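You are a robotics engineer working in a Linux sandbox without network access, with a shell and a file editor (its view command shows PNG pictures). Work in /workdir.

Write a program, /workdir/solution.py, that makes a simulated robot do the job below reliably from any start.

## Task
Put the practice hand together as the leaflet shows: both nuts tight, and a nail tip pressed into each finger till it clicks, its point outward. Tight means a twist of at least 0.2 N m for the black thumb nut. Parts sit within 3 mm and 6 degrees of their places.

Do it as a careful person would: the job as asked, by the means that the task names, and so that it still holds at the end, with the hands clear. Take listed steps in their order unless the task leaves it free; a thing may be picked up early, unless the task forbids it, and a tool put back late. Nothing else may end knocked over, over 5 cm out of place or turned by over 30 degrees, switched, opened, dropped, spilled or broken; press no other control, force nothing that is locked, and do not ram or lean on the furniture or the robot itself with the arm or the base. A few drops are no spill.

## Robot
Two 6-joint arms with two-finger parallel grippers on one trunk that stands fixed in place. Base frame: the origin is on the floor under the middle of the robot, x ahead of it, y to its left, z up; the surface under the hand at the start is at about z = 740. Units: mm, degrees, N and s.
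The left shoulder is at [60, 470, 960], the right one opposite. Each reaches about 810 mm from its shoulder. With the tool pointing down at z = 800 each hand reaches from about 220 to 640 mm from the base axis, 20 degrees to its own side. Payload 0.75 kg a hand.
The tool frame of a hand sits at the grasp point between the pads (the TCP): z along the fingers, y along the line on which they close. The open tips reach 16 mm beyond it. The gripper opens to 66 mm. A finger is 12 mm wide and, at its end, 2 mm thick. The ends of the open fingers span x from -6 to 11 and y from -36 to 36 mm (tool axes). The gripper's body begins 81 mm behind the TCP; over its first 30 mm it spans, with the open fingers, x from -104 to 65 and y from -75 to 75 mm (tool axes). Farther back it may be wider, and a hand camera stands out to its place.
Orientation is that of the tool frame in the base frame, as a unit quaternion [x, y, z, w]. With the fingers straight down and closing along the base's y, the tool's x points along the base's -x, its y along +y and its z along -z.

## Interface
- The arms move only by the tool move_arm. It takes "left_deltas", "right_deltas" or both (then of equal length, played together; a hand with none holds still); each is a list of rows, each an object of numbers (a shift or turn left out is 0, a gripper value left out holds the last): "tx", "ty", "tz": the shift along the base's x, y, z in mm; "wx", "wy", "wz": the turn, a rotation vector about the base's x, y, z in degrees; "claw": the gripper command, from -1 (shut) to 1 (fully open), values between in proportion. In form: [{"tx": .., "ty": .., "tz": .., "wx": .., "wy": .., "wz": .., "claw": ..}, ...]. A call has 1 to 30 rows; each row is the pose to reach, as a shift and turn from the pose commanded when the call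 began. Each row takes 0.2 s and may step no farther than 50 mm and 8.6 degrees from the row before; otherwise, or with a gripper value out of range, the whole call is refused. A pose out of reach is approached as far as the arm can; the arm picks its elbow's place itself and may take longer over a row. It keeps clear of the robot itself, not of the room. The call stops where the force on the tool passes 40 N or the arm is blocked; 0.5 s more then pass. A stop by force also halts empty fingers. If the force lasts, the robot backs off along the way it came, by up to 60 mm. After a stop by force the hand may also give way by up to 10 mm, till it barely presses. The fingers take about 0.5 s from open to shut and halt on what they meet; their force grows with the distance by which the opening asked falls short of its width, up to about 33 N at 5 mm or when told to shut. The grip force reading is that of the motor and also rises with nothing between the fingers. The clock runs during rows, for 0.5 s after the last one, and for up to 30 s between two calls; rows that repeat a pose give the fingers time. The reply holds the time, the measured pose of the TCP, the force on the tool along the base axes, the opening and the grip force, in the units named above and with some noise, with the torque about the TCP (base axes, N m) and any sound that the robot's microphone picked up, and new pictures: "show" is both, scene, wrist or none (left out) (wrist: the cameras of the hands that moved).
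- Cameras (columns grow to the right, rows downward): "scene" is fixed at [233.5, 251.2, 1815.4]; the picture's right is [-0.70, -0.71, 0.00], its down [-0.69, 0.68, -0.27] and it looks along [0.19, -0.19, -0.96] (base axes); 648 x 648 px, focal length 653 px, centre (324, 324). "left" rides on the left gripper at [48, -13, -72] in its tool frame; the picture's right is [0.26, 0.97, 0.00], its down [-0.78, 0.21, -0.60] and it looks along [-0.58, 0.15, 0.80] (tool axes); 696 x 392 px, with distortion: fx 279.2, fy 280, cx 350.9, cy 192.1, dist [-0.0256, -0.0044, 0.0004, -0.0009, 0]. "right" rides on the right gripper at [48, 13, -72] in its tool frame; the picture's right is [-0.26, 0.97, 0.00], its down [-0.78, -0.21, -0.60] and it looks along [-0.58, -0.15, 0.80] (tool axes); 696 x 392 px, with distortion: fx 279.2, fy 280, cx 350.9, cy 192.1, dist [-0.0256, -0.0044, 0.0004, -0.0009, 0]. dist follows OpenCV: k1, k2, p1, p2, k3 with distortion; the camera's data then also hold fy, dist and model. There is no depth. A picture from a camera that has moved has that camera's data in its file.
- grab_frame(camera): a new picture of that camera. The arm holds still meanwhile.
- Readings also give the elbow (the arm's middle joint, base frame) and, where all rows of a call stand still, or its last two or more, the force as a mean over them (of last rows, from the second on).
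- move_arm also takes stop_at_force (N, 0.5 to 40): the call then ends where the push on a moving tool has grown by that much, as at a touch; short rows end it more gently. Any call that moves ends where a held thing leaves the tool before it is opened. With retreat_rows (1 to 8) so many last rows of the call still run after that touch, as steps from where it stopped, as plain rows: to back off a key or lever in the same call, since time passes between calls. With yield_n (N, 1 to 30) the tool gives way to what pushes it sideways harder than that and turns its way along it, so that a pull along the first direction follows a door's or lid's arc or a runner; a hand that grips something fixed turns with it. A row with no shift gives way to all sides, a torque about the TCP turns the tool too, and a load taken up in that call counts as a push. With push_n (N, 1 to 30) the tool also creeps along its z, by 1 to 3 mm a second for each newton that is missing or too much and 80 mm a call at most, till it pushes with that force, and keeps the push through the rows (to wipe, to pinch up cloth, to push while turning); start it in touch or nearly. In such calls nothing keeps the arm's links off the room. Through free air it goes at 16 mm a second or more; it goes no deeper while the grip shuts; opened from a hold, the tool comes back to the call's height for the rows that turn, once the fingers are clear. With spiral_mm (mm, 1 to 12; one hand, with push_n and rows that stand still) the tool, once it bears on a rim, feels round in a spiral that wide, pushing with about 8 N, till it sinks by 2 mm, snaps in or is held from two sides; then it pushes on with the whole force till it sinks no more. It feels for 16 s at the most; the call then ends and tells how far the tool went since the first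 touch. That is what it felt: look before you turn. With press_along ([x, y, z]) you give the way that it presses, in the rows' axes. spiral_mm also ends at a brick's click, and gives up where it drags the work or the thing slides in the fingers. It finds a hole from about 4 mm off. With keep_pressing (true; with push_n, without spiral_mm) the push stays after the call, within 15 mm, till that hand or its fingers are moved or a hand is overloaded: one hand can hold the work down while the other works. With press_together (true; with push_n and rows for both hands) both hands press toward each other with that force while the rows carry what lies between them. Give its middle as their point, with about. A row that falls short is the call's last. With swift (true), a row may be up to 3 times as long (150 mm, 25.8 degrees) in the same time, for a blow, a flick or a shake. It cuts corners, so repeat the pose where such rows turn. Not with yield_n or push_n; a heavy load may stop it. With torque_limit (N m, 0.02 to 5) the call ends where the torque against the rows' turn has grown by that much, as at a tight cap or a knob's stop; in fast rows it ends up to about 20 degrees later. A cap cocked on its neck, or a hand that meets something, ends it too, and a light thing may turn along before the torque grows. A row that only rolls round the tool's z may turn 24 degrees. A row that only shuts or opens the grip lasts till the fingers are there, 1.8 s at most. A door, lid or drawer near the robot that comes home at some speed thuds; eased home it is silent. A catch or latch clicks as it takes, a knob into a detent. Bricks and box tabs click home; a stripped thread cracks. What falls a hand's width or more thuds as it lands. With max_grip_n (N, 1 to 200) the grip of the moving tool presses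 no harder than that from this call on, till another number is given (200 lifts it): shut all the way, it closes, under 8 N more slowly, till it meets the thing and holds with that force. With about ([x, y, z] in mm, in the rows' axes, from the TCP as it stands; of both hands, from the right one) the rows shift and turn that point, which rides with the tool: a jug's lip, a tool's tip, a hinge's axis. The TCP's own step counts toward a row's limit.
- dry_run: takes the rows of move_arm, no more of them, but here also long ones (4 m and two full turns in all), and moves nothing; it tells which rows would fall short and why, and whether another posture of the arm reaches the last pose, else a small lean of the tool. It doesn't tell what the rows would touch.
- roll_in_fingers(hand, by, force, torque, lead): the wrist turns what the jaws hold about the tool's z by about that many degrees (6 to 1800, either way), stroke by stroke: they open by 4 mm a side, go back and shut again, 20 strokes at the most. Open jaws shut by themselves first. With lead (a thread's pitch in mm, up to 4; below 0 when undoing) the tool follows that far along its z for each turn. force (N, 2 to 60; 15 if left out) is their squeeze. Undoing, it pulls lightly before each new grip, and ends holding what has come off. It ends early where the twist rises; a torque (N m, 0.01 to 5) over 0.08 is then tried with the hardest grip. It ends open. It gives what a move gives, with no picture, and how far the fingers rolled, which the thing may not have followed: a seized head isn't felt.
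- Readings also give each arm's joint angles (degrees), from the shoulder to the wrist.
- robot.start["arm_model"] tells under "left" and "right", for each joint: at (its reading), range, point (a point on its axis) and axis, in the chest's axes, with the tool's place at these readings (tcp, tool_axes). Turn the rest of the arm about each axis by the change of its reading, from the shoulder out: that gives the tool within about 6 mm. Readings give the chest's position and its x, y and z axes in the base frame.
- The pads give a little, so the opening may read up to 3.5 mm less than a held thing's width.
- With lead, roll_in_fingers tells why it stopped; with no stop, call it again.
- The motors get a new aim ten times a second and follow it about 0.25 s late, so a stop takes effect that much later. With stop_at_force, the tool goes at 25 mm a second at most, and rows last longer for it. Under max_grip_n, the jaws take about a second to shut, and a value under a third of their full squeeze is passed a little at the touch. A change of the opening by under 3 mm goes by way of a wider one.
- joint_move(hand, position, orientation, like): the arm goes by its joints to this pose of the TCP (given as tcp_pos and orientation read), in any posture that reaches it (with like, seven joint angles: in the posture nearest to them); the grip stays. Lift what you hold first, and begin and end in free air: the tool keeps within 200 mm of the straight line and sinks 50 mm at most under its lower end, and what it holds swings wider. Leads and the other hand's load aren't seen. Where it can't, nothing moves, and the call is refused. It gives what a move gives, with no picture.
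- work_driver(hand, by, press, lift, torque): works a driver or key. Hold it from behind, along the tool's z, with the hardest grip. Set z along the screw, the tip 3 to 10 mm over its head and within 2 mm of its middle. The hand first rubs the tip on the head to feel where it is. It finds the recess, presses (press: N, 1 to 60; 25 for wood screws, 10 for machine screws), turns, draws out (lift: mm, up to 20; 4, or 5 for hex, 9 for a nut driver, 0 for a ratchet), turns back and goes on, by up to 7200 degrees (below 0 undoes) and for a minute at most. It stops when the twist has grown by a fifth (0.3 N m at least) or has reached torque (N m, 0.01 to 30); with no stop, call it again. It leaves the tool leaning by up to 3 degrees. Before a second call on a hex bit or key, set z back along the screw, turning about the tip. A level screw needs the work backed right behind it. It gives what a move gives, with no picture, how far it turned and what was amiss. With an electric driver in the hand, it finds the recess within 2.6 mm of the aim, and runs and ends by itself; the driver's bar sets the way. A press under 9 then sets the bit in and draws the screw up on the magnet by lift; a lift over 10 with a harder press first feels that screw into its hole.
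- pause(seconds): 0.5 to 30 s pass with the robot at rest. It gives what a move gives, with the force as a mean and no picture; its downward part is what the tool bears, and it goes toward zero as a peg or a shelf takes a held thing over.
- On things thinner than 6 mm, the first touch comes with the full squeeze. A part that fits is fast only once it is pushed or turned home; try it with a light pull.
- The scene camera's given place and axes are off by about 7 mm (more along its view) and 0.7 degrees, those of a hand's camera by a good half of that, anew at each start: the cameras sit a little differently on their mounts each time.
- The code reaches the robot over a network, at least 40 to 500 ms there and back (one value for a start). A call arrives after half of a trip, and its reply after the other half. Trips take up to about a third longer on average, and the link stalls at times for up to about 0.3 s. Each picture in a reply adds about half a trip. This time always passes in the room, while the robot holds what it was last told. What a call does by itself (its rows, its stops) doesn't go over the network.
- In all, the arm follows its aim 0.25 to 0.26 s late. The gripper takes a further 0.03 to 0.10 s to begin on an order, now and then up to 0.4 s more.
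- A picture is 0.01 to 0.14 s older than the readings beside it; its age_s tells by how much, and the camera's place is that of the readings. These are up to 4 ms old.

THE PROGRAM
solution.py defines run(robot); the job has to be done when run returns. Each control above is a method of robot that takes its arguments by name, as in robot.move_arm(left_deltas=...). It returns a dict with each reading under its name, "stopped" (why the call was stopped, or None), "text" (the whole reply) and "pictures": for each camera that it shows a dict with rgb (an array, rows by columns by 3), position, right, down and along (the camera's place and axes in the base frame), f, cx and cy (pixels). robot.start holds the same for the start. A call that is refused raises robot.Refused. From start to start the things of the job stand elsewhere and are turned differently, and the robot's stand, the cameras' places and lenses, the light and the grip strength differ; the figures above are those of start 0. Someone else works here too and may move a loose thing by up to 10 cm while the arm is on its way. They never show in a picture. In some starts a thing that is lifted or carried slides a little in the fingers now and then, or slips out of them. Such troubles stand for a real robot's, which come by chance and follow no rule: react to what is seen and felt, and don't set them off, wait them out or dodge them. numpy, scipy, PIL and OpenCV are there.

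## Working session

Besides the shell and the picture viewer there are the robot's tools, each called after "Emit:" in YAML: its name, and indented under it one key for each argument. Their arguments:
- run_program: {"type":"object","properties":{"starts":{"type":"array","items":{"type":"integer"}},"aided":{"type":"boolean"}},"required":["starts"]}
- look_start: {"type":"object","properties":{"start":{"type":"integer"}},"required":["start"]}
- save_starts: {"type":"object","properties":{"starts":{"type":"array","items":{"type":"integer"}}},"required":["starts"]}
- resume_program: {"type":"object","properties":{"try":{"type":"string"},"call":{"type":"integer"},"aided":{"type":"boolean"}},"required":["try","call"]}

Start 0 reads:
time_s: 0.0
left_tcp_pos: [283.8, 53.3, 1049.2]
left_orientation: [0.003, 1.0, 0.01, -0.005]
left_force: [1.3, -0.2, -0.4]
left_moment: [0.01, -0.02, -0.01]
left_gripper_width: 65.9
left_grip_force: 0.0
left_joint angles: [61.7, 24.9, 0.0, 57.0, 0.0, 99.3, 61.4]
left_elbow: [145.1, 311.0, 1207.0]
right_tcp_pos: [378.3, -261.1, 994.3]
right_orientation: [-0.002, 1.0, -0.006, -0.009]
right_force: [0.4, -0.2, 0.9]
right_moment: [0.0, 0.03, -0.01]
right_gripper_width: 65.9
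right_grip_force: 0.1
right_joint angles: [33.3, 6.0, 0.0, 95.2, 0.0, 80.0, 33.0]
right_elbow: [136.0, -419.9, 1252.2]
chest position: [-0.1, 0.0, 960.0]
chest axes: [[1.0, 0.0, 0.0], [0.0, 1.0, 0.0], [0.0, 0.0, 1.0]]
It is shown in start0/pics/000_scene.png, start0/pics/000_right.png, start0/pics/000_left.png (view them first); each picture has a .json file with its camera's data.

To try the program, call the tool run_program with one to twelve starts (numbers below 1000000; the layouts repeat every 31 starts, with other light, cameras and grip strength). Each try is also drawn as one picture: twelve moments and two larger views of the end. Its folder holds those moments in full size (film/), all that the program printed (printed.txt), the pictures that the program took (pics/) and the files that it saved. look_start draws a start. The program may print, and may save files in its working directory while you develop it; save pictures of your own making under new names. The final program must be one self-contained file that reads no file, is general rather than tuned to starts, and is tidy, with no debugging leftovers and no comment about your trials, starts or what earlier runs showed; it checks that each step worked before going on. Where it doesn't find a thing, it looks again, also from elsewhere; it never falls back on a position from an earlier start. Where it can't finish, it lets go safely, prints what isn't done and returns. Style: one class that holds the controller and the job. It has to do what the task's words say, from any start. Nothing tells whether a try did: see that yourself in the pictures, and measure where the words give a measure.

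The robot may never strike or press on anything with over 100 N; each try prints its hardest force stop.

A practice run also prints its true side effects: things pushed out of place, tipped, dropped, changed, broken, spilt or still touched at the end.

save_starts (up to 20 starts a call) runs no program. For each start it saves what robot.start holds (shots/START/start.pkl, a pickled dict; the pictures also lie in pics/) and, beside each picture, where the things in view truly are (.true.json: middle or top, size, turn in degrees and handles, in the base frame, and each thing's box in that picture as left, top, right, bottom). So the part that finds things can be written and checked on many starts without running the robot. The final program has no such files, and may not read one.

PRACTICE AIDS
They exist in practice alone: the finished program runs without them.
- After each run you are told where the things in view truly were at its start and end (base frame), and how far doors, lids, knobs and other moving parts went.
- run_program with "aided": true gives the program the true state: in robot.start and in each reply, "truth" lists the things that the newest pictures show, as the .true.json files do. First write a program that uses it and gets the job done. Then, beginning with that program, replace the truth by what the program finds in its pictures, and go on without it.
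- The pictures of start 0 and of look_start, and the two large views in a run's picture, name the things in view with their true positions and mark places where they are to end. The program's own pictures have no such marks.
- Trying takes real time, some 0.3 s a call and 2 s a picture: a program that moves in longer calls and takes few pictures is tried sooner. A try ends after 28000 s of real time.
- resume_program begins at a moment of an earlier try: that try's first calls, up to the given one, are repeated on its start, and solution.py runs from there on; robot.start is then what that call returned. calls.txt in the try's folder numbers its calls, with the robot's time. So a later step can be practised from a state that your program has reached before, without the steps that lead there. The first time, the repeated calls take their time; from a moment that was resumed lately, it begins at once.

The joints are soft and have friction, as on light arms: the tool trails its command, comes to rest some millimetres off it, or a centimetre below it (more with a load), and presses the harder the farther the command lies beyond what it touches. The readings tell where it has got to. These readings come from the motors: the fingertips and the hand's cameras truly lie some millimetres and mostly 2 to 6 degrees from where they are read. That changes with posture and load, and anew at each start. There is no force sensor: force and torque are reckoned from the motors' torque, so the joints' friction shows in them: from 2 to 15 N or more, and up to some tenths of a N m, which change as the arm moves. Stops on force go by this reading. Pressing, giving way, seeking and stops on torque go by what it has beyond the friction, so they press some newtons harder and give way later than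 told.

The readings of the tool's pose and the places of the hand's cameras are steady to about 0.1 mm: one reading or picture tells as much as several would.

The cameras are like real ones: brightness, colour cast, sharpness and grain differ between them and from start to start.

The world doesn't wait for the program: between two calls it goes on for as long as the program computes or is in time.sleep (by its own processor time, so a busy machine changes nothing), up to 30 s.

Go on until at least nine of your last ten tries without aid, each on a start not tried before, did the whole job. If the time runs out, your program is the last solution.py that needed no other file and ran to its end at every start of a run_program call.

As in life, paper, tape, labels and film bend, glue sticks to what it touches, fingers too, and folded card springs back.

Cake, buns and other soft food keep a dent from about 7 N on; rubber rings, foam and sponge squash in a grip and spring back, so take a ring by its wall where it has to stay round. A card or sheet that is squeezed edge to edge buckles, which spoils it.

```bash
cd /workdir && ls -laR . | head -50 && for f in start0/pics/*.json; do echo $f; cat $f; echo; done; nproc; free -g; python3 -V; pip list 2>/dev/null
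```

```text
.:
total 16
drwxr-xr-x  4 agent agent 4096 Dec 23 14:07 .
drwxr-xr-x 22 root  root  4096 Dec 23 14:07 ..
drwxr-xr-x  2 agent agent 4096 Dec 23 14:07 pics
drwxr-xr-x  3 agent agent 4096 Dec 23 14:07 start0

./pics:
total 8
drwxr-xr-x 2 agent agent 4096 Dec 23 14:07 .
drwxr-xr-x 4 agent agent 4096 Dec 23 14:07 ..

./start0:
total 12
drwxr-xr-x 3 agent agent 4096 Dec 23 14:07 .
drwxr-xr-x 4 agent agent 4096 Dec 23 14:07 ..
drwxr-xr-x 2 agent agent 4096 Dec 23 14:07 pics

./start0/pics:
total 1328
drwxr-xr-x 2 agent agent   4096 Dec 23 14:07 .
drwxr-xr-x 3 agent agent   4096 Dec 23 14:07 ..
-rw-r--r-- 1 agent agent    272 Jan  1  1970 000_left.json
-rw-r--r-- 1 agent agent 445679 Jan  1  1970 000_left.png
-rw-r--r-- 1 agent agent    279 Jan  1  1970 000_right.json
-rw-r--r-- 1 agent agent 324256 Jan  1  1970 000_right.png
-rw-r--r-- 1 agent agent    196 Jan  1  1970 000_scene.json
-rw-r--r-- 1 agent agent 562929 Jan  1  1970 000_scene.png
start0/pics/000_left.json
{"position": [237.0, 38.3, 1122.1], "right": [-0.251, 0.9678, 0.0212], "down": [0.7825, 0.1899, 0.593], "along": [0.5698, 0.1653, -0.805], "f": 279.2, "cx": 350.9, "cy": 192.1, "fy": 280.0, "dist": [-0.0256, -0.0044, 0.0004, -0.0009, 0], "model": "radial", "age_s": 0.043}
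start0/pics/000_right.json
{"position": [331.1, -247.4, 1067.4], "right": [0.2529, 0.9674, -0.0157], "down": [0.7859, -0.1959, 0.5866], "along": [0.5643, -0.1607, -0.8097], "f": 279.2, "cx": 350.9, "cy": 192.1, "fy": 280.0, "dist": [-0.0256, -0.0044, 0.0004, -0.0009, 0], "model": "radial", "age_s": 0.034}
start0/pics/000_scene.json
{"position": [233.5, 251.2, 1815.4], "right": [-0.7011, -0.713, 0.0], "down": [-0.6866, 0.6751, -0.2698], "along": [0.1924, -0.1892, -0.9629], "f": 652.6, "cx": 324.0, "cy": 324.0, "age_s": 0.023}
2
               total        used        free      shared  buff/cache   available
Mem:               3           0           3           0           0           3
Swap:              0           0           0
Python 3.13.15
```

View /workdir/start0/pics/000_scene.png

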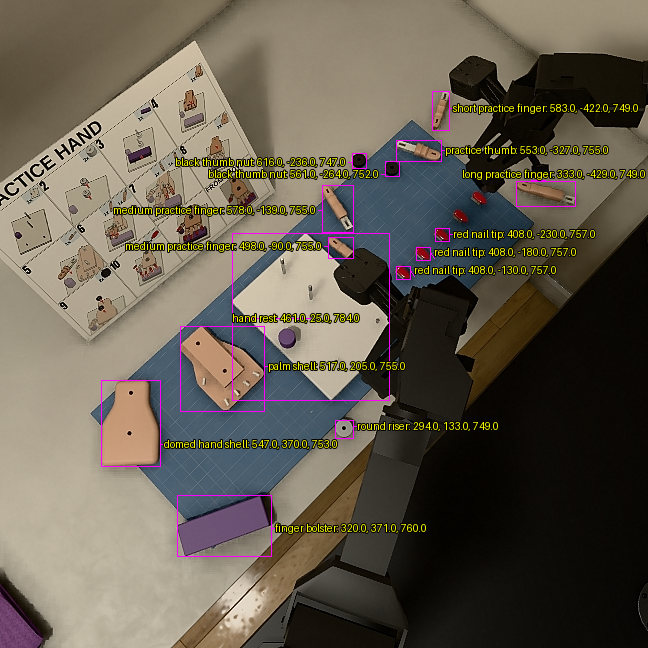

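View /workdir/start0/pics/000_right.png

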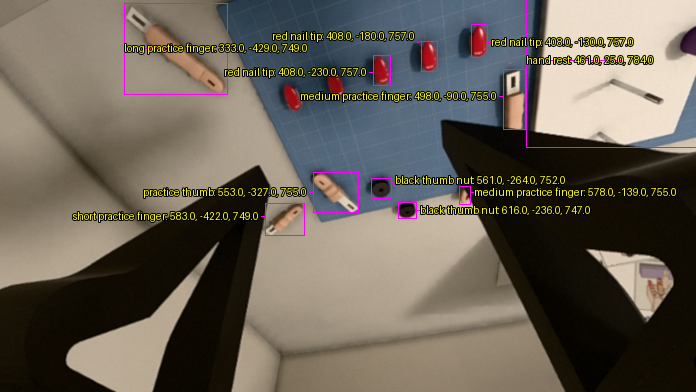

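View /workdir/start0/pics/000_left.png

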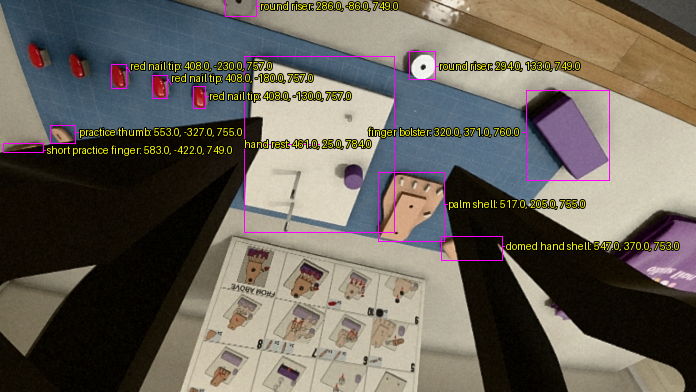

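Emit:
save_starts:
  starts: [0,1,2,3,4,5,6,7,8,9,10,11,12,13,14,15,16,17,18,19]

```text
shots/0: start.pkl, pics/000_scene.true.json, pics/000_right.true.json, pics/000_left.true.json
shots/1: start.pkl, pics/000_scene.true.json, pics/000_right.true.json, pics/000_left.true.json
shots/2: start.pkl, pics/000_scene.true.json, pics/000_right.true.json, pics/000_left.true.json
shots/3: start.pkl, pics/000_scene.true.json, pics/000_right.true.json, pics/000_left.true.json
shots/4: start.pkl, pics/000_scene.true.json, pics/000_right.true.json, pics/000_left.true.json
shots/5: start.pkl, pics/000_scene.true.json, pics/000_right.true.json, pics/000_left.true.json
shots/6: start.pkl, pics/000_scene.true.json, pics/000_right.true.json, pics/000_left.true.json
shots/7: start.pkl, pics/000_scene.true.json, pics/000_right.true.json, pics/000_left.true.json
shots/8: start.pkl, pics/000_scene.true.json, pics/000_right.true.json, pics/000_left.true.json
shots/9: start.pkl, pics/000_scene.true.json, pics/000_right.true.json, pics/000_left.true.json
shots/10: start.pkl, pics/000_scene.true.json, pics/000_right.true.json, pics/000_left.true.json
shots/11: start.pkl, pics/000_scene.true.json, pics/000_right.true.json, pics/000_left.true.json
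shots/12: start.pkl, pics/000_scene.true.json, pics/000_right.true.json, pics/000_left.true.json
shots/13: start.pkl, pics/000_scene.true.json, pics/000_right.true.json, pics/000_left.true.json
shots/14: start.pkl, pics/000_scene.true.json, pics/000_right.true.json, pics/000_left.true.json
shots/15: start.pkl, pics/000_scene.true.json, pics/000_right.true.json, pics/000_left.true.json
shots/16: start.pkl, pics/000_scene.true.json, pics/000_right.true.json, pics/000_left.true.json
shots/17: start.pkl, pics/000_scene.true.json, pics/000_right.true.json, pics/000_left.true.json
shots/18: start.pkl, pics/000_scene.true.json, pics/000_right.true.json, pics/000_left.true.json
shots/19: start.pkl, pics/000_scene.true.json, pics/000_right.true.json, pics/000_left.true.json
```

```bash
cd /workdir && ls -R shots | head -40; python3 -c "
import numpy, scipy, cv2, PIL; print(numpy.__version__, scipy.__version__, cv2.__version__, PIL.__version__)"; python3 -c "import torch"; python3 -c "import matplotlib"; python3 -c "import sklearn"; which gcc g++ cc
```

```text
shots:
0
1
10
11
12
13
14
15
16
17
18
19
2
3
4
5
6
7
8
9

shots/0:
pics
start.pkl

shots/0/pics:
000_left.json
000_left.png
000_left.true.json
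000_right.json
000_right.png
000_right.true.json
000_scene.json
000_scene.png
000_scene.true.json

shots/1:
pics
start.pkl
2.3.5 1.16.1 4.12.0 12.3.0Traceback (most recent call last):
  File "<string>", line 1, in <module>
    import torch
ModuleNotFoundError: No module named 'torch'
Traceback (most recent call last):
  File "<string>", line 1, in <module>
    import matplotlib
ModuleNotFoundError: No module named 'matplotlib'
Traceback (most recent call last):
  File "<string>", line 1, in <module>
    import sklearn
ModuleNotFoundError: No module named 'sklearn'
which: no gcc in (/usr/local/sbin:/usr/local/bin:/usr/sbin:/usr/bin:/sbin:/bin)
which: no g++ in (/usr/local/sbin:/usr/local/bin:/usr/sbin:/usr/bin:/sbin:/bin)
which: no cc in (/usr/local/sbin:/usr/local/bin:/usr/sbin:/usr/bin:/sbin:/bin)
```

```bash
cd /workdir && cat shots/0/pics/000_scene.true.json; echo; python3 -c "
import pickle
d=pickle.load(open('shots/0/start.pkl','rb'))
for k,v in d.items():
    if k=='pictures':
        for c,p in v.items(): print(c,{a:(b if a!='rgb' else b.shape) for a,b in p.items()})
    else: print(k,':',v)
"
```

```text
{"time_s": 0.0, "things": [{"name": "hand rest", "centre": [461.0, 25.0, 784.0], "size": [180.0, 242.0, 76.0], "yaw": -90.0, "tilt": 0, "foot_top_z": [746.0, 822.0], "box": [232, 233, 389, 400]}, {"name": "round riser", "centre": [294.0, 133.0, 749.0], "size": [28.0, 28.0, 18.0], "yaw": -126.0, "tilt": 0, "foot_top_z": [740.0, 758.0], "box": [335, 420, 353, 438]}, {"name": "round riser", "centre": [286.0, -86.0, 749.0], "size": [28.0, 28.0, 18.0], "yaw": 83.0, "tilt": 0, "foot_top_z": [740.0, 758.0]}, {"name": "finger bolster", "centre": [320.0, 371.0, 760.0], "size": [136.0, 48.0, 28.0], "yaw": 64.0, "tilt": 0, "foot_top_z": [746.0, 774.0], "box": [177, 495, 271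, 556]}, {"name": "palm shell", "centre": [517.0, 205.0, 755.0], "size": [92.0, 138.0, 18.0], "yaw": -90.0, "tilt": 0, "foot_top_z": [746.0, 764.0], "box": [180, 326, 264, 411]}, {"name": "practice thumb", "centre": [553.0, -327.0, 755.0], "size": [23.0, 82.0, 18.0], "yaw": -65.0, "tilt": 0, "foot_top_z": [746.0, 764.0], "box": [396, 140, 441, 161]}, {"name": "medium practice finger", "centre": [578.0, -139.0, 755.0], "size": [19.0, 94.0, 18.0], "yaw": 74.0, "tilt": 0, "foot_top_z": [746.0, 764.0], "box": [322, 185, 353, 232]}, {"name": "long practice finger", "centre": [333.0, -429.0, 749.0], "size": [20.0, 106.0, 18.0], "yaw": 116.0, "tilt": 0, "foot_top_z": [740.0, 758.0], "box": [516, 181, 575, 206]}, {"name": "medium practice finger", "centre": [498.0, -90.0, 755.0], "size": [19.0, 94.0, 18.0], "yaw": 93.0, "tilt": 0, "foot_top_z": [746.0, 764.0], "box": [328, 237, 353, 258]}, {"name": "short practice finger", "centre": [583.0, -422.0, 749.0], "size": [17.0, 80.0, 18.0], "yaw": -153.0, "tilt": 0, "foot_top_z": [740.0, 758.0], "box": [432, 91, 449, 130]}, {"name": "domed hand shell", "centre": [547.0, 370.0, 753.0], "size": [92.0, 138.0, 14.0], "yaw": -133.0, "tilt": 0, "foot_top_z": [746.0, 760.0], "box": [101, 380, 160, 466]}, {"name": "black thumb nut", "centre": [616.0, -236.0, 747.0], "size": [26.0, 26.0, 13.0], "yaw": 127.0, "tilt": 8, "foot_top_z": [739.0, 756.0], "box": [352, 153, 366, 168]}, {"name": "black thumb nut", "centre": [561.0, -264.0, 752.0], "size": [26.0, 26.0, 13.0], "yaw": 22.0, "tilt": 0, "foot_top_z": [746.0, 759.0], "box": [385, 161, 399, 176]}, {"name": "red nail tip", "centre": [408.0, -130.0, 757.0], "size": [14.0, 29.0, 10.0], "yaw": -90.0, "tilt": 0, "foot_top_z": [752.0, 762.0], "box": [396, 266, 410, 279]}, {"name": "red nail tip", "centre":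 [408.0, -180.0, 757.0], "size": [14.0, 29.0, 10.0], "yaw": -90.0, "tilt": 0, "foot_top_z": [752.0, 762.0], "box": [416, 247, 430, 260]}, {"name": "red nail tip", "centre": [408.0, -230.0, 757.0], "size": [14.0, 29.0, 10.0], "yaw": -90.0, "tilt": 0, "foot_top_z": [752.0, 762.0], "box": [435, 228, 449, 241]}]}
stopped : None
text : time_s: 0.0
left_tcp_pos: [283.8, 53.3, 1049.2]
left_orientation: [0.003, 1.0, 0.01, -0.005]
left_force: [1.3, -0.2, -0.4]
left_moment: [0.01, -0.02, -0.01]
left_gripper_width: 65.9
left_grip_force: 0.0
left_joint angles: [61.7, 24.9, 0.0, 57.0, 0.0, 99.3, 61.4]
left_elbow: [145.1, 311.0, 1207.0]
right_tcp_pos: [378.3, -261.1, 994.3]
right_orientation: [-0.002, 1.0, -0.006, -0.009]
right_force: [0.4, -0.2, 0.9]
right_moment: [0.0, 0.03, -0.01]
right_gripper_width: 65.9
right_grip_force: 0.1
right_joint angles: [33.3, 6.0, 0.0, 95.2, 0.0, 80.0, 33.0]
right_elbow: [136.0, -419.9, 1252.2]
chest position: [-0.1, 0.0, 960.0]
chest axes: [[1.0, 0.0, 0.0], [0.0, 1.0, 0.0], [0.0, 0.0, 1.0]]
time_s : 0.0
left_tcp_pos : [283.8, 53.3, 1049.2]
left_orientation : [0.003, 1.0, 0.01, -0.005]
left_force : [1.3, -0.2, -0.4]
left_moment : [0.01, -0.02, -0.01]
left_gripper_width : 65.9
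left_grip_force : 0.0
left_joint angles : [61.7, 24.9, 0.0, 57.0, 0.0, 99.3, 61.4]
left_elbow : [145.1, 311.0, 1207.0]
right_tcp_pos : [378.3, -261.1, 994.3]
right_orientation : [-0.002, 1.0, -0.006, -0.009]
right_force : [0.4, -0.2, 0.9]
right_moment : [0.0, 0.03, -0.01]
right_gripper_width : 65.9
right_grip_force : 0.1
right_joint angles : [33.3, 6.0, 0.0, 95.2, 0.0, 80.0, 33.0]
right_elbow : [136.0, -419.9, 1252.2]
chest position : [-0.1, 0.0, 960.0]
chest axes : [[1.0, 0.0, 0.0], [0.0, 1.0, 0.0], [0.0, 0.0, 1.0]]
scene {'position': array([ 233.5,  251.2, 1815.4]), 'right': array([-0.7011, -0.713 ,  0.    ]), 'down': array([-0.6866,  0.6751, -0.2698]), 'along': array([ 0.1924, -0.1892, -0.9629]), 'f': 652.6, 'cx': 324.0, 'cy': 324.0, 'age_s': 0.023, 'rgb': (648, 648, 3)}
right {'position': array([ 331.1, -247.4, 1067.4]), 'right': array([ 0.2529,  0.9674, -0.0157]), 'down': array([ 0.7859, -0.1959,  0.5866]), 'along': array([ 0.5643, -0.1607, -0.8097]), 'f': 279.2, 'cx': 350.9, 'cy': 192.1, 'fy': 280.0, 'dist': array([-0.0256, -0.0044,  0.0004, -0.0009,  0.    ]), 'model': 'radial', 'age_s': 0.034, 'rgb': (392, 696, 3)}
left {'position': array([ 237. ,   38.3, 1122.1]), 'right': array([-0.251 ,  0.9678,  0.0212]), 'down': array([0.7825, 0.1899, 0.593 ]), 'along': array([ 0.5698,  0.1653, -0.805 ]), 'f': 279.2, 'cx': 350.9, 'cy': 192.1, 'fy': 280.0, 'dist': array([-0.0256, -0.0044,  0.0004, -0.0009,  0.    ]), 'model': 'radial', 'age_s': 0.043, 'rgb': (392, 696, 3)}
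arm_model : {'left': {'at': [61.74, 24.95, 0.0, 57.03, 0.03, 99.34, 61.42], 'range': [[-175.0, 175.0], [-104.0, 70.0], [0.0, 0.0], [2.0, 178.0], [-175.0, 175.0], [-105.0, 126.0], [-175.0, 175.0]], 'point': [[60.0, 470.0, -48.1], [60.0, 470.0, 0.0], [60.0, 470.0, 0.0], [145.5, 311.0, 246.9], [239.3, 136.6, 274.8], [286.1, 49.4, 288.8], [284.9, 51.4, 184.1]], 'axis': [[0.0, 0.0, -1.0], [0.8808, 0.4735, 0.0], [0.0, 0.0, 0.0], [0.8808, 0.4735, 0.0], [-0.4689, 0.8722, -0.1397], [0.8808, 0.4734, -0.0006], [0.0113, -0.0199, 0.9997]], 'slides': [False, False, False, False, False, False, False], 'tcp': [283.9, 53.3, 89.1], 'tool_axes': [[-0.9999, 0.0048, 0.0106], [0.005, 0.9998, 0.0198], [-0.0105, 0.0199, -0.9997]]}, 'right': {'at': [33.28, 6.01, 0.0, 95.21, -0.01, 80.01, 33.04], 'range': [[-175.0, 175.0], [-104.0, 70.0], [0.0, 0.0], [2.0, 178.0], [-175.0, 175.0], [-105.0, 126.0], [-175.0, 175.0]], 'point': [[60.0, -470.0, -48.0], [60.0, -470.0, 0.0], [60.0, -470.0, 0.0], [135.8, -420.3, 292.1], [299.8, -312.6, 253.2], [381.8, -258.8, 233.7], [379.9, -260.0, 129.0]], 'axis': [[0.0, 0.0, 1.0], [-0.5488, 0.836, 0.0], [0.0, 0.0, 0.0], [-0.5488, 0.836, 0.0], [0.82, 0.5383, -0.1946], [-0.5488, 0.8359, -0.0002], [-0.0178, -0.0119, -0.9998]], 'slides': [False, False, False, False, False, False, False], 'tcp': [378.3, -261.2, 34.1], 'tool_axes': [[-0.9998, -0.0034, 0.0171], [-0.0036, 0.9999, -0.0119], [-0.017, -0.0119, -0.9998]]}}
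```

Emit:
save_starts:
  starts: [20,21,22,23,24,25,26,27,28,29,30]

```text
shots/20: start.pkl, pics/000_scene.true.json, pics/000_right.true.json, pics/000_left.true.json
shots/21: start.pkl, pics/000_scene.true.json, pics/000_right.true.json, pics/000_left.true.json
shots/22: start.pkl, pics/000_scene.true.json, pics/000_right.true.json, pics/000_left.true.json
shots/23: start.pkl, pics/000_scene.true.json, pics/000_right.true.json, pics/000_left.true.json
shots/24: start.pkl, pics/000_scene.true.json, pics/000_right.true.json, pics/000_left.true.json
shots/25: start.pkl, pics/000_scene.true.json, pics/000_right.true.json, pics/000_left.true.json
shots/26: start.pkl, pics/000_scene.true.json, pics/000_right.true.json, pics/000_left.true.json
shots/27: start.pkl, pics/000_scene.true.json, pics/000_right.true.json, pics/000_left.true.json
shots/28: start.pkl, pics/000_scene.true.json, pics/000_right.true.json, pics/000_left.true.json
shots/29: start.pkl, pics/000_scene.true.json, pics/000_right.true.json, pics/000_left.true.json
shots/30: start.pkl, pics/000_scene.true.json, pics/000_right.true.json, pics/000_left.true.json
```

View /workdir/shots/0/pics/000_scene.png

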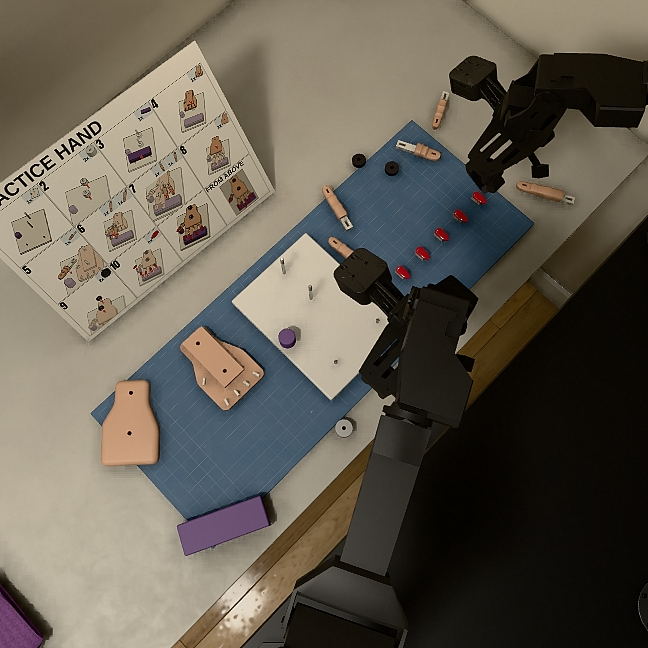

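```bash
cd /workdir && mkdir -p dev v && cat > dev/mont.py <<'E'
import sys, cv2, numpy as np
def mont(files, out, cols=3, scale=1.0, labels=None):
    ims=[cv2.imread(f) if isinstance(f,str) else f for f in files]
    ims=[cv2.resize(i,None,fx=scale,fy=scale,interpolation=cv2.INTER_AREA if scale<1 else cv2.INTER_CUBIC) for i in ims]
    h=max(i.shape[0] for i in ims); w=max(i.shape[1] for i in ims)
    rows=(len(ims)+cols-1)//cols
    M=np.zeros((rows*h,cols*w,3),np.uint8)
    for k,i in enumerate(ims):
        r,c=divmod(k,cols); M[r*h:r*h+i.shape[0],c*w:c*w+i.shape[1]]=i
        if labels: cv2.putText(M,str(labels[k]),(c*w+4,r*h+16),0,0.55,(0,255,255),1,cv2.LINE_AA)
    cv2.imwrite(out,M)
if __name__=='__main__':
    mont(sys.argv[4:],sys.argv[1],int(sys.argv[2]),float(sys.argv[3]),[f.split('/')[-1][:-4] for f in sys.argv[4:]])
E
python3 dev/mont.py v/a.png 3 0.85 shots/{1,2,3,4,5,6,7,8,9}/pics/000_scene.png
python3 - <<'E'
import json,pickle
for s in range(31):
    th={}
    for c in ['scene','left','right']:
        for t in json.load(open(f'/workdir/shots/{s}/pics/000_{c}.true.json'))['things']:
            th[(t['name'],tuple(t['centre']))]=t
    d=pickle.load(open(f'/workdir/shots/{s}/start.pkl','rb'))
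    r=[t for t in th.values() if t['name']=='hand rest'][0]
    n=[(t['centre'],t['yaw']) for t in th.values() if 'nail' in t['name']]
    print(s,len(th),r['centre'],r['yaw'],r['size'],d['chest position'],d['pictures']['scene']['position'],n[0], set(t['name'] for t in th.values() if 'nail' in t['name']))
E
```

```text
0 16 [461.0, 25.0, 784.0] -90.0 [180.0, 242.0, 76.0] [-0.1, 0.0, 960.0] [ 233.5  251.2 1815.4] ([408.0, -130.0, 757.0], -90.0) {'red nail tip'}
1 16 [461.0, 25.0, 784.0] -90.0 [180.0, 242.0, 76.0] [-0.0, -0.0, 960.0] [ 234.3   40.1 1875.8] ([408.0, -130.0, 757.0], -90.0) {'red nail tip'}
2 16 [461.0, 25.0, 784.0] -90.0 [180.0, 242.0, 76.0] [0.0, 0.2, 960.0] [  74.7  104.7 1827.9] ([408.0, -130.0, 757.0], -90.0) {'red nail tip'}
3 16 [471.0, 40.0, 784.0] -90.0 [180.0, 242.0, 76.0] [-0.2, 0.2, 959.9] [ 108.5  244.7 2171.5] ([419.0, -115.0, 757.0], -90.0) {'red nail tip'}
4 16 [477.0, 42.0, 784.0] -93.0 [180.0, 242.0, 76.0] [-0.2, -0.1, 959.9] [-2.0000e-01 -7.6900e+01  2.1235e+03] ([418.0, -111.0, 757.0], -93.0) {'red nail tip'}
5 16 [504.0, -40.0, 784.0] 86.0 [180.0, 242.0, 76.0] [0.1, 0.1, 960.1] [  67.1 -104.7 2200.8] ([408.0, -180.0, 757.0], -90.0) {'red nail tip'}
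6 16 [461.0, 25.0, 784.0] -90.0 [180.0, 242.0, 76.0] [0.1, -0.1, 960.0] [-493.8  766.8 1566. ] ([408.0, -130.0, 757.0], -90.0) {'red nail tip'}
7 16 [424.0, 37.0, 784.0] 83.0 [180.0, 242.0, 76.0] [0.1, 0.2, 960.1] [ 239.3  128.5 1878.5] ([408.0, -130.0, 757.0], -90.0) {'red nail tip'}
8 16 [482.0, 73.0, 784.0] 77.0 [180.0, 242.0, 76.0] [0.1, 0.2, 960.0] [ 256.9 -300.9 1820.3] ([415.0, -87.0, 757.0], -92.0) {'red nail tip'}
9 16 [461.0, 25.0, 784.0] -90.0 [180.0, 242.0, 76.0] [-0.1, 0.0, 959.9] [ 162.9  -55.6 1850.8] ([408.0, -130.0, 757.0], -90.0) {'red nail tip'}
10 16 [507.0, 0.0, 784.0] -87.0 [180.0, 242.0, 76.0] [0.0, 0.1, 960.0] [  99.4  113.1 1799.4] ([408.0, -130.0, 757.0], -90.0) {'red nail tip'}
11 16 [461.0, 25.0, 784.0] -90.0 [180.0, 242.0, 76.0] [0.2, 0.2, 959.9] [  18.8  -44.4 2210.5] ([408.0, -130.0, 757.0], -90.0) {'red nail tip'}
12 16 [523.0, -42.0, 784.0] -89.0 [180.0, 242.0, 76.0] [0.1, 0.0, 959.9] [ 194.1   -9.6 1838.1] ([473.0, -198.0, 757.0], -89.0) {'red nail tip'}
13 16 [461.0, 25.0, 784.0] -90.0 [180.0, 242.0, 76.0] [0.0, 0.1, 960.0] [  91.4  -16.6 1786.9] ([408.0, -130.0, 757.0], -90.0) {'red nail tip'}
14 16 [461.0, -25.0, 784.0] -90.0 [180.0, 242.0, 76.0] [-0.1, -0.1, 959.9] [  67.1 -528.1 1704.3] ([408.0, -180.0, 757.0], -90.0) {'red nail tip'}
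15 16 [511.0, -25.0, 784.0] -90.0 [180.0, 242.0, 76.0] [-0.1, 0.0, 960.2] [ 231.6  -37.5 1906.4] ([458.0, -180.0, 757.0], -90.0) {'red nail tip'}
16 16 [380.0, -30.0, 784.0] 87.0 [180.0, 242.0, 76.0] [-0.1, -0.0, 960.1] [ 253.3 -125.6 1864.6] ([408.0, -180.0, 757.0], -90.0) {'red nail tip'}
17 16 [461.0, 25.0, 784.0] -90.0 [180.0, 242.0, 76.0] [-0.1, 0.0, 960.1] [  17.7  281.5 2138.6] ([408.0, -130.0, 757.0], -90.0) {'red nail tip'}
18 16 [511.0, -25.0, 784.0] -90.0 [180.0, 242.0, 76.0] [-0.1, -0.1, 960.0] [  21.8 -112.7 2158.1] ([458.0, -180.0, 757.0], -90.0) {'red nail tip'}
19 16 [561.0, 25.0, 784.0] -90.0 [180.0, 242.0, 76.0] [-0.1, 0.1, 960.0] [ 222.7  930.9 1182.8] ([508.0, -130.0, 757.0], -90.0) {'red nail tip'}
20 16 [461.0, 25.0, 784.0] -90.0 [180.0, 242.0, 76.0] [-0.0, -0.1, 959.9] [ 253.6   34.1 1866.1] ([408.0, -130.0, 757.0], -90.0) {'red nail tip'}
21 16 [500.0, -52.0, 784.0] -72.0 [180.0, 242.0, 76.0] [-0.0, 0.1, 959.9] [ 182.   125.3 1846.2] ([413.0, -202.0, 757.0], -90.0) {'red nail tip'}
22 16 [433.0, 48.0, 784.0] 94.0 [180.0, 242.0, 76.0] [-0.0, -0.0, 960.2] [  23.4  -76.7 2154.5] ([409.0, -121.0, 757.0], -90.0) {'red nail tip'}
23 16 [423.0, 22.0, 784.0] 3.0 [180.0, 242.0, 76.0] [-0.1, -0.0, 959.9] [   2.7   47.4 2191.9] ([408.0, -130.0, 757.0], -90.0) {'red nail tip'}
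24 16 [461.0, 25.0, 784.0] -90.0 [180.0, 242.0, 76.0] [0.2, -0.1, 960.0] [ 1.1610e+02 -1.3000e+00  1.8799e+03] ([408.0, -130.0, 757.0], -90.0) {'red nail tip'}
25 16 [477.0, 32.0, 784.0] -90.0 [180.0, 242.0, 76.0] [-0.1, -0.0, 959.9] [  78.8 -103.6 1817.5] ([423.0, -123.0, 757.0], -90.0) {'red nail tip'}
26 16 [461.0, -25.0, 784.0] -90.0 [180.0, 242.0, 76.0] [0.1, 0.0, 960.2] [  98.6  223.3 1839. ] ([408.0, -180.0, 757.0], -90.0) {'red nail tip'}
27 16 [461.0, 25.0, 784.0] -90.0 [180.0, 242.0, 76.0] [0.1, -0.0, 960.1] [ 145.5  200.2 1826.8] ([408.0, -130.0, 757.0], -90.0) {'red nail tip'}
28 16 [511.0, -25.0, 784.0] -90.0 [180.0, 242.0, 76.0] [0.0, -0.1, 960.1] [  40.4 -193.7 2151.6] ([458.0, -180.0, 757.0], -90.0) {'red nail tip'}
29 16 [561.0, 25.0, 784.0] -90.0 [180.0, 242.0, 76.0] [0.1, 0.0, 959.9] [ 249.8  304.6 1843.5] ([508.0, -130.0, 757.0], -90.0) {'red nail tip'}
30 16 [466.0, 34.0, 784.0] -90.0 [180.0, 242.0, 76.0] [0.0, -0.1, 959.9] [ 167.7 1114.7 1540.8] ([413.0, -121.0, 757.0], -90.0) {'red nail tip'}
```

View /workdir/v/a.png

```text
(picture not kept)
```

```bash
cd /workdir && python3 - <<'E'
import sys; sys.path.insert(0,'dev')
from mont import mont
mont([f'shots/{s}/pics/000_scene.png' for s in range(10,22)],'v/a.png',4,0.7,list(range(10,22)))
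mont([f'shots/{s}/pics/000_scene.png' for s in range(22,31)],'v/b.png',3,0.7,list(range(22,31)))
import json,pickle
import numpy as np
from collections import defaultdict
D=defaultdict(list)
for s in range(31):
    th={}
    for c in ['scene','left','right']:
        for t in json.load(open(f'/workdir/shots/{s}/pics/000_{c}.true.json'))['things']:
            th[(t['name'],tuple(t['centre']))]=t
    for t in th.values(): D[t['name']].append(t['centre']+[t['yaw'],t['tilt']]+t['size']+[s])
for k,v in D.items():
    v=np.array(v); print(k,len(v),'\n  min',v.min(0)[:-1],'\n  max',v.max(0)[:-1], 'tilted',[(int(a[-1]),int(a[4])) for a in v if a[4]>0])
print([(int(a[-1]),a[0],a[1],a[3]) for a in D['palm shell']])
print([(int(a[-1]),a[0],a[1],a[3]) for a in D['domed hand shell']])
E
```

```text
hand rest 31 
  min [380. -52. 784. -93.   0. 180. 242.  76.] 
  max [561.  73. 784.  94.   0. 180. 242.  76.] tilted []
round riser 62 
  min [ 269. -178.  749. -169.    0.   28.   28.   18.] 
  max [673. 485. 755. 179.  25.  28.  28.  18.] tilted [(3, 21), (9, 15), (14, 21), (16, 25), (17, 15), (19, 15), (19, 14), (24, 21), (30, 25)]
finger bolster 31 
  min [ 296.  119.  758. -170.    0.  136.   48.   28.] 
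  max [494. 429. 760. 167.  10. 136.  48.  28.] tilted [(8, 5), (14, 7), (17, 10)]
palm shell 31 
  min [ 333.  133.  755. -169.    0.   92.  138.   18.] 
  max [617. 257. 755. 121.   0.  92. 138.  18.] tilted []
practice thumb 31 
  min [ 271. -501.  749. -176.    0.   23.   82.   18.] 
  max [713. -73. 755. 176.  23.  23.  82.  18.] tilted [(2, 5), (3, 8), (19, 8), (25, 23), (28, 15), (30, 7)]
medium practice finger 62 
  min [ 282. -495.  749. -172.    0.   19.   94.   18.] 
  max [652.  11. 755. 177.  13.  19.  94.  18.] tilted [(2, 5), (3, 12), (9, 4), (10, 7), (11, 3), (13, 6), (13, 3), (14, 3), (20, 6), (21, 6), (22, 13), (29, 4)]
long practice finger 31 
  min [ 285. -512.  749. -171.    0.   20.  106.   18.] 
  max [ 670. -106.  755.  177.   81.   20.  106.   18.] tilted [(3, 3), (4, 14), (10, 4), (11, 8), (15, 81), (21, 4), (22, 8), (28, 3), (29, 16)]
short practice finger 31 
  min [ 278. -494.  749. -180.    0.   17.   80.   18.] 
  max [644. -90. 755. 168.   6.  17.  80.  18.] tilted [(2, 4), (5, 6), (13, 6), (23, 5)]
domed hand shell 31 
  min [ 474.  287.  751. -171.    0.   92.  138.   14.] 
  max [679. 435. 753. 180.   5.  92. 138.  14.] tilted [(1, 4), (6, 5), (14, 5), (17, 4), (19, 4), (25, 4), (26, 4), (28, 4)]
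black thumb nut 62 
  min [ 266. -494.  746. -166.    0.   26.   26.   13.] 
  max [652. 149. 752. 163.  41.  26.  26.  13.] tilted [(0, 8), (5, 38), (10, 38), (14, 7), (23, 7), (24, 41)]
red nail tip 93 
  min [ 408. -302.  757.  -93.    0.   14.   29.   10.] 
  max [508. -87. 757. -89.   0.  14.  29.  10.] tilted []
[(0, 517.0, 205.0, -90.0), (1, 538.0, 247.0, 91.0), (2, 548.0, 201.0, -90.0), (3, 526.0, 221.0, -90.0), (4, 542.0, 219.0, -93.0), (5, 517.0, 155.0, -90.0), (6, 517.0, 205.0, -90.0), (7, 566.0, 214.0, 84.0), (8, 538.0, 243.0, -92.0), (9, 562.0, 193.0, -72.0), (10, 498.0, 219.0, -116.0), (11, 554.0, 204.0, 67.0), (12, 514.0, 146.0, -82.0), (13, 517.0, 205.0, -90.0), (14, 517.0, 155.0, -90.0), (15, 567.0, 155.0, -90.0), (16, 534.0, 154.0, 83.0), (17, 496.0, 257.0, -117.0), (18, 567.0, 155.0, -90.0), (19, 617.0, 205.0, -90.0), (20, 517.0, 205.0, -90.0), (21, 524.0, 133.0, -90.0), (22, 333.0, 249.0, 121.0), (23, 517.0, 205.0, -90.0), (24, 517.0, 205.0, -90.0), (25, 534.0, 212.0, -90.0), (26, 517.0, 155.0, -90.0), (27, 517.0, 205.0, -90.0), (28, 567.0, 155.0, -90.0), (29, 566.0, 205.0, -169.0), (30, 522.0, 215.0, -90.0)]
[(0, 547.0, 370.0, -133.0), (1, 504.0, 420.0, -134.0), (2, 563.0, 386.0, 34.0), (3, 522.0, 408.0, -165.0), (4, 489.0, 404.0, 178.0), (5, 511.0, 337.0, 13.0), (6, 512.0, 420.0, -111.0), (7, 561.0, 384.0, -98.0), (8, 602.0, 396.0, -10.0), (9, 568.0, 397.0, -62.0), (10, 474.0, 381.0, 180.0), (11, 517.0, 340.0, -90.0), (12, 567.0, 348.0, -36.0), (13, 522.0, 383.0, 80.0), (14, 538.0, 372.0, 57.0), (15, 584.0, 330.0, -22.0), (16, 517.0, 290.0, -90.0), (17, 537.0, 426.0, 43.0), (18, 659.0, 293.0, -108.0), (19, 646.0, 435.0, 23.0), (20, 480.0, 381.0, 129.0), (21, 599.0, 287.0, -108.0), (22, 557.0, 372.0, -171.0), (23, 603.0, 361.0, -93.0), (24, 595.0, 379.0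, -94.0), (25, 520.0, 424.0, 141.0), (26, 528.0, 388.0, 66.0), (27, 506.0, 362.0, 98.0), (28, 543.0, 365.0, -135.0), (29, 679.0, 400.0, -104.0), (30, 524.0, 332.0, 94.0)]
```

View /workdir/v/a.png

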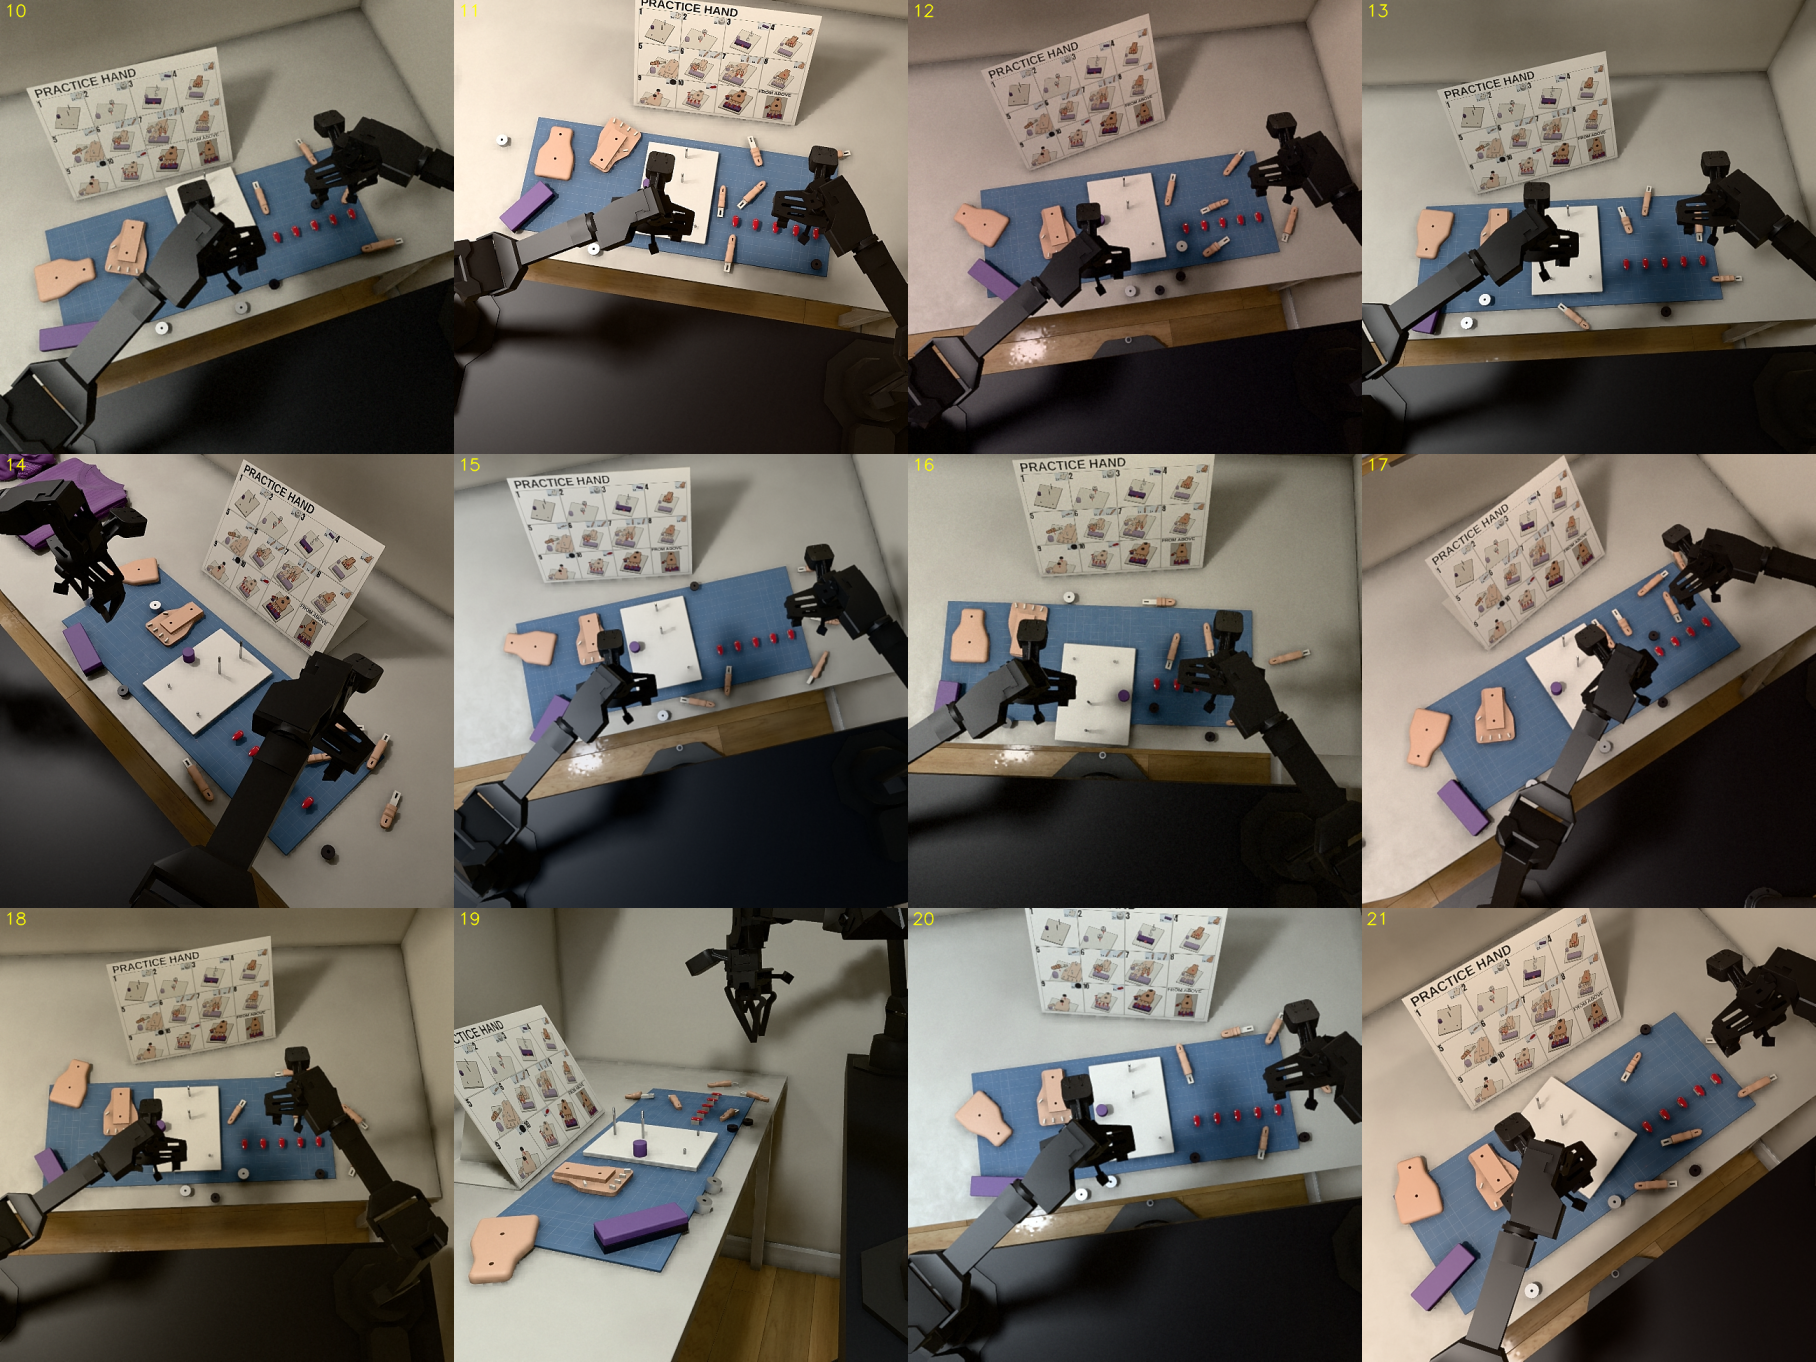

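```bash
cd /workdir && python3 - <<'E'
import pickle, numpy as np
d=pickle.load(open('shots/0/start.pkl','rb'))
p=d['pictures']['scene']
def hit(u,v,z):
    r=p['along']+p['right']*(u-p['cx'])/p['f']+p['down']*(v-p['cy'])/p['f']
    return p['position']+r*(z-p['position'][2])/r[2]
print(hit(90,340,740),hit(273,193,740))
for z in (900,950,1000): print(hit(194,41,z))
E
cat > solution.py <<'E'
import numpy as np, pickle, time
from scipy.spatial.transform import Rotation as Rot
def look_R(fwd_pitch, yaw=0):
    # tool down, then pitched forward
    R0=np.array([[-1,0,0],[0,1,0],[0,0,-1.]])
    return Rot.from_euler('z',yaw,degrees=True).as_matrix()@Rot.from_euler('y',-fwd_pitch,degrees=True).as_matrix()@R0
class B:
    def __init__(s,robot):
        s.r=robot; s.last=robot.start
        s.cmd={h:(np.array(robot.start[h+'_tcp_pos'],float),Rot.from_quat(robot.start[h+'_orientation']).as_matrix()) for h in('left','right')}
        s.log=[]
    def go(s,h,p,R,**kw):
        p0,R0=s.cmd[h]; p=np.array(p,float)
        w=Rot.from_matrix(R@R0.T).as_rotvec(degrees=True)
        n=int(max(np.linalg.norm(p-p0)/35,np.linalg.norm(w)/8))+1
        rows=[dict(zip(['tx','ty','tz','wx','wy','wz'],map(float,np.r_[(p-p0),w]*min(1,(i+1)/n)))) for i in range(n+2)]
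        t=time.time()
        s.last=s.r.move_arm(**{h+'_deltas':rows},**kw)
        s.cmd[h]=(p,R)
        print('go',h,p,'err',np.round(s.last[h+'_tcp_pos']-p,1),np.round(Rot.from_matrix(Rot.from_quat(s.last[h+'_orientation']).as_matrix()@R.T).as_rotvec(degrees=True),2),s.last['stopped'],s.last[h+'_force'],'wall',round(time.time()-t,2))
        s.log.append(s.last)
        return s.last
def run(robot):
    b=B(robot)
    print([a for a in dir(robot) if not a.startswith('_')])
    print(robot.start.keys())
    r=b.go('left',[560,180,980],look_R(30),show='wrist')
    print(r['text']); print(r.keys())
    for z,x in((985,700),(915,665),(845,630)):
        for y in (300,190,80):
            b.go('left',[x,y,z-40],look_R(27),show='wrist')
    b.go('left',[560,180,980],look_R(30))
    pickle.dump(b.log,open('log.pkl','wb'))
E
```

```text
[707.08679763 343.27481112 740.        ] [689.12500879 -67.12887567 740.        ]
[ 915.04992093 -116.6533225   900.        ]
[877.8230299  -96.56083165 950.        ]
[ 840.59613887  -76.4683408  1000.        ]
```

```bash
cd /workdir && python3 - <<'E'
s=open('solution.py').read()
a=s.index("    for z,x in"); b=s.index("    b.go('left',[560,180,980],look_R(30))\n    pickle")
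s=s[:a]+"""    for x,z in((750,962),(715,882),(678,806)):
        for y in (275,175,75,-25):
            b.go('left',[x+(y-138)*0.044,y,z],look_R(28,-8),show='wrist')
    b.go('left',[600,0,900],look_R(30))
"""+s[b:]
open('solution.py','w').write(s)
E
```

```text
(no output)
```

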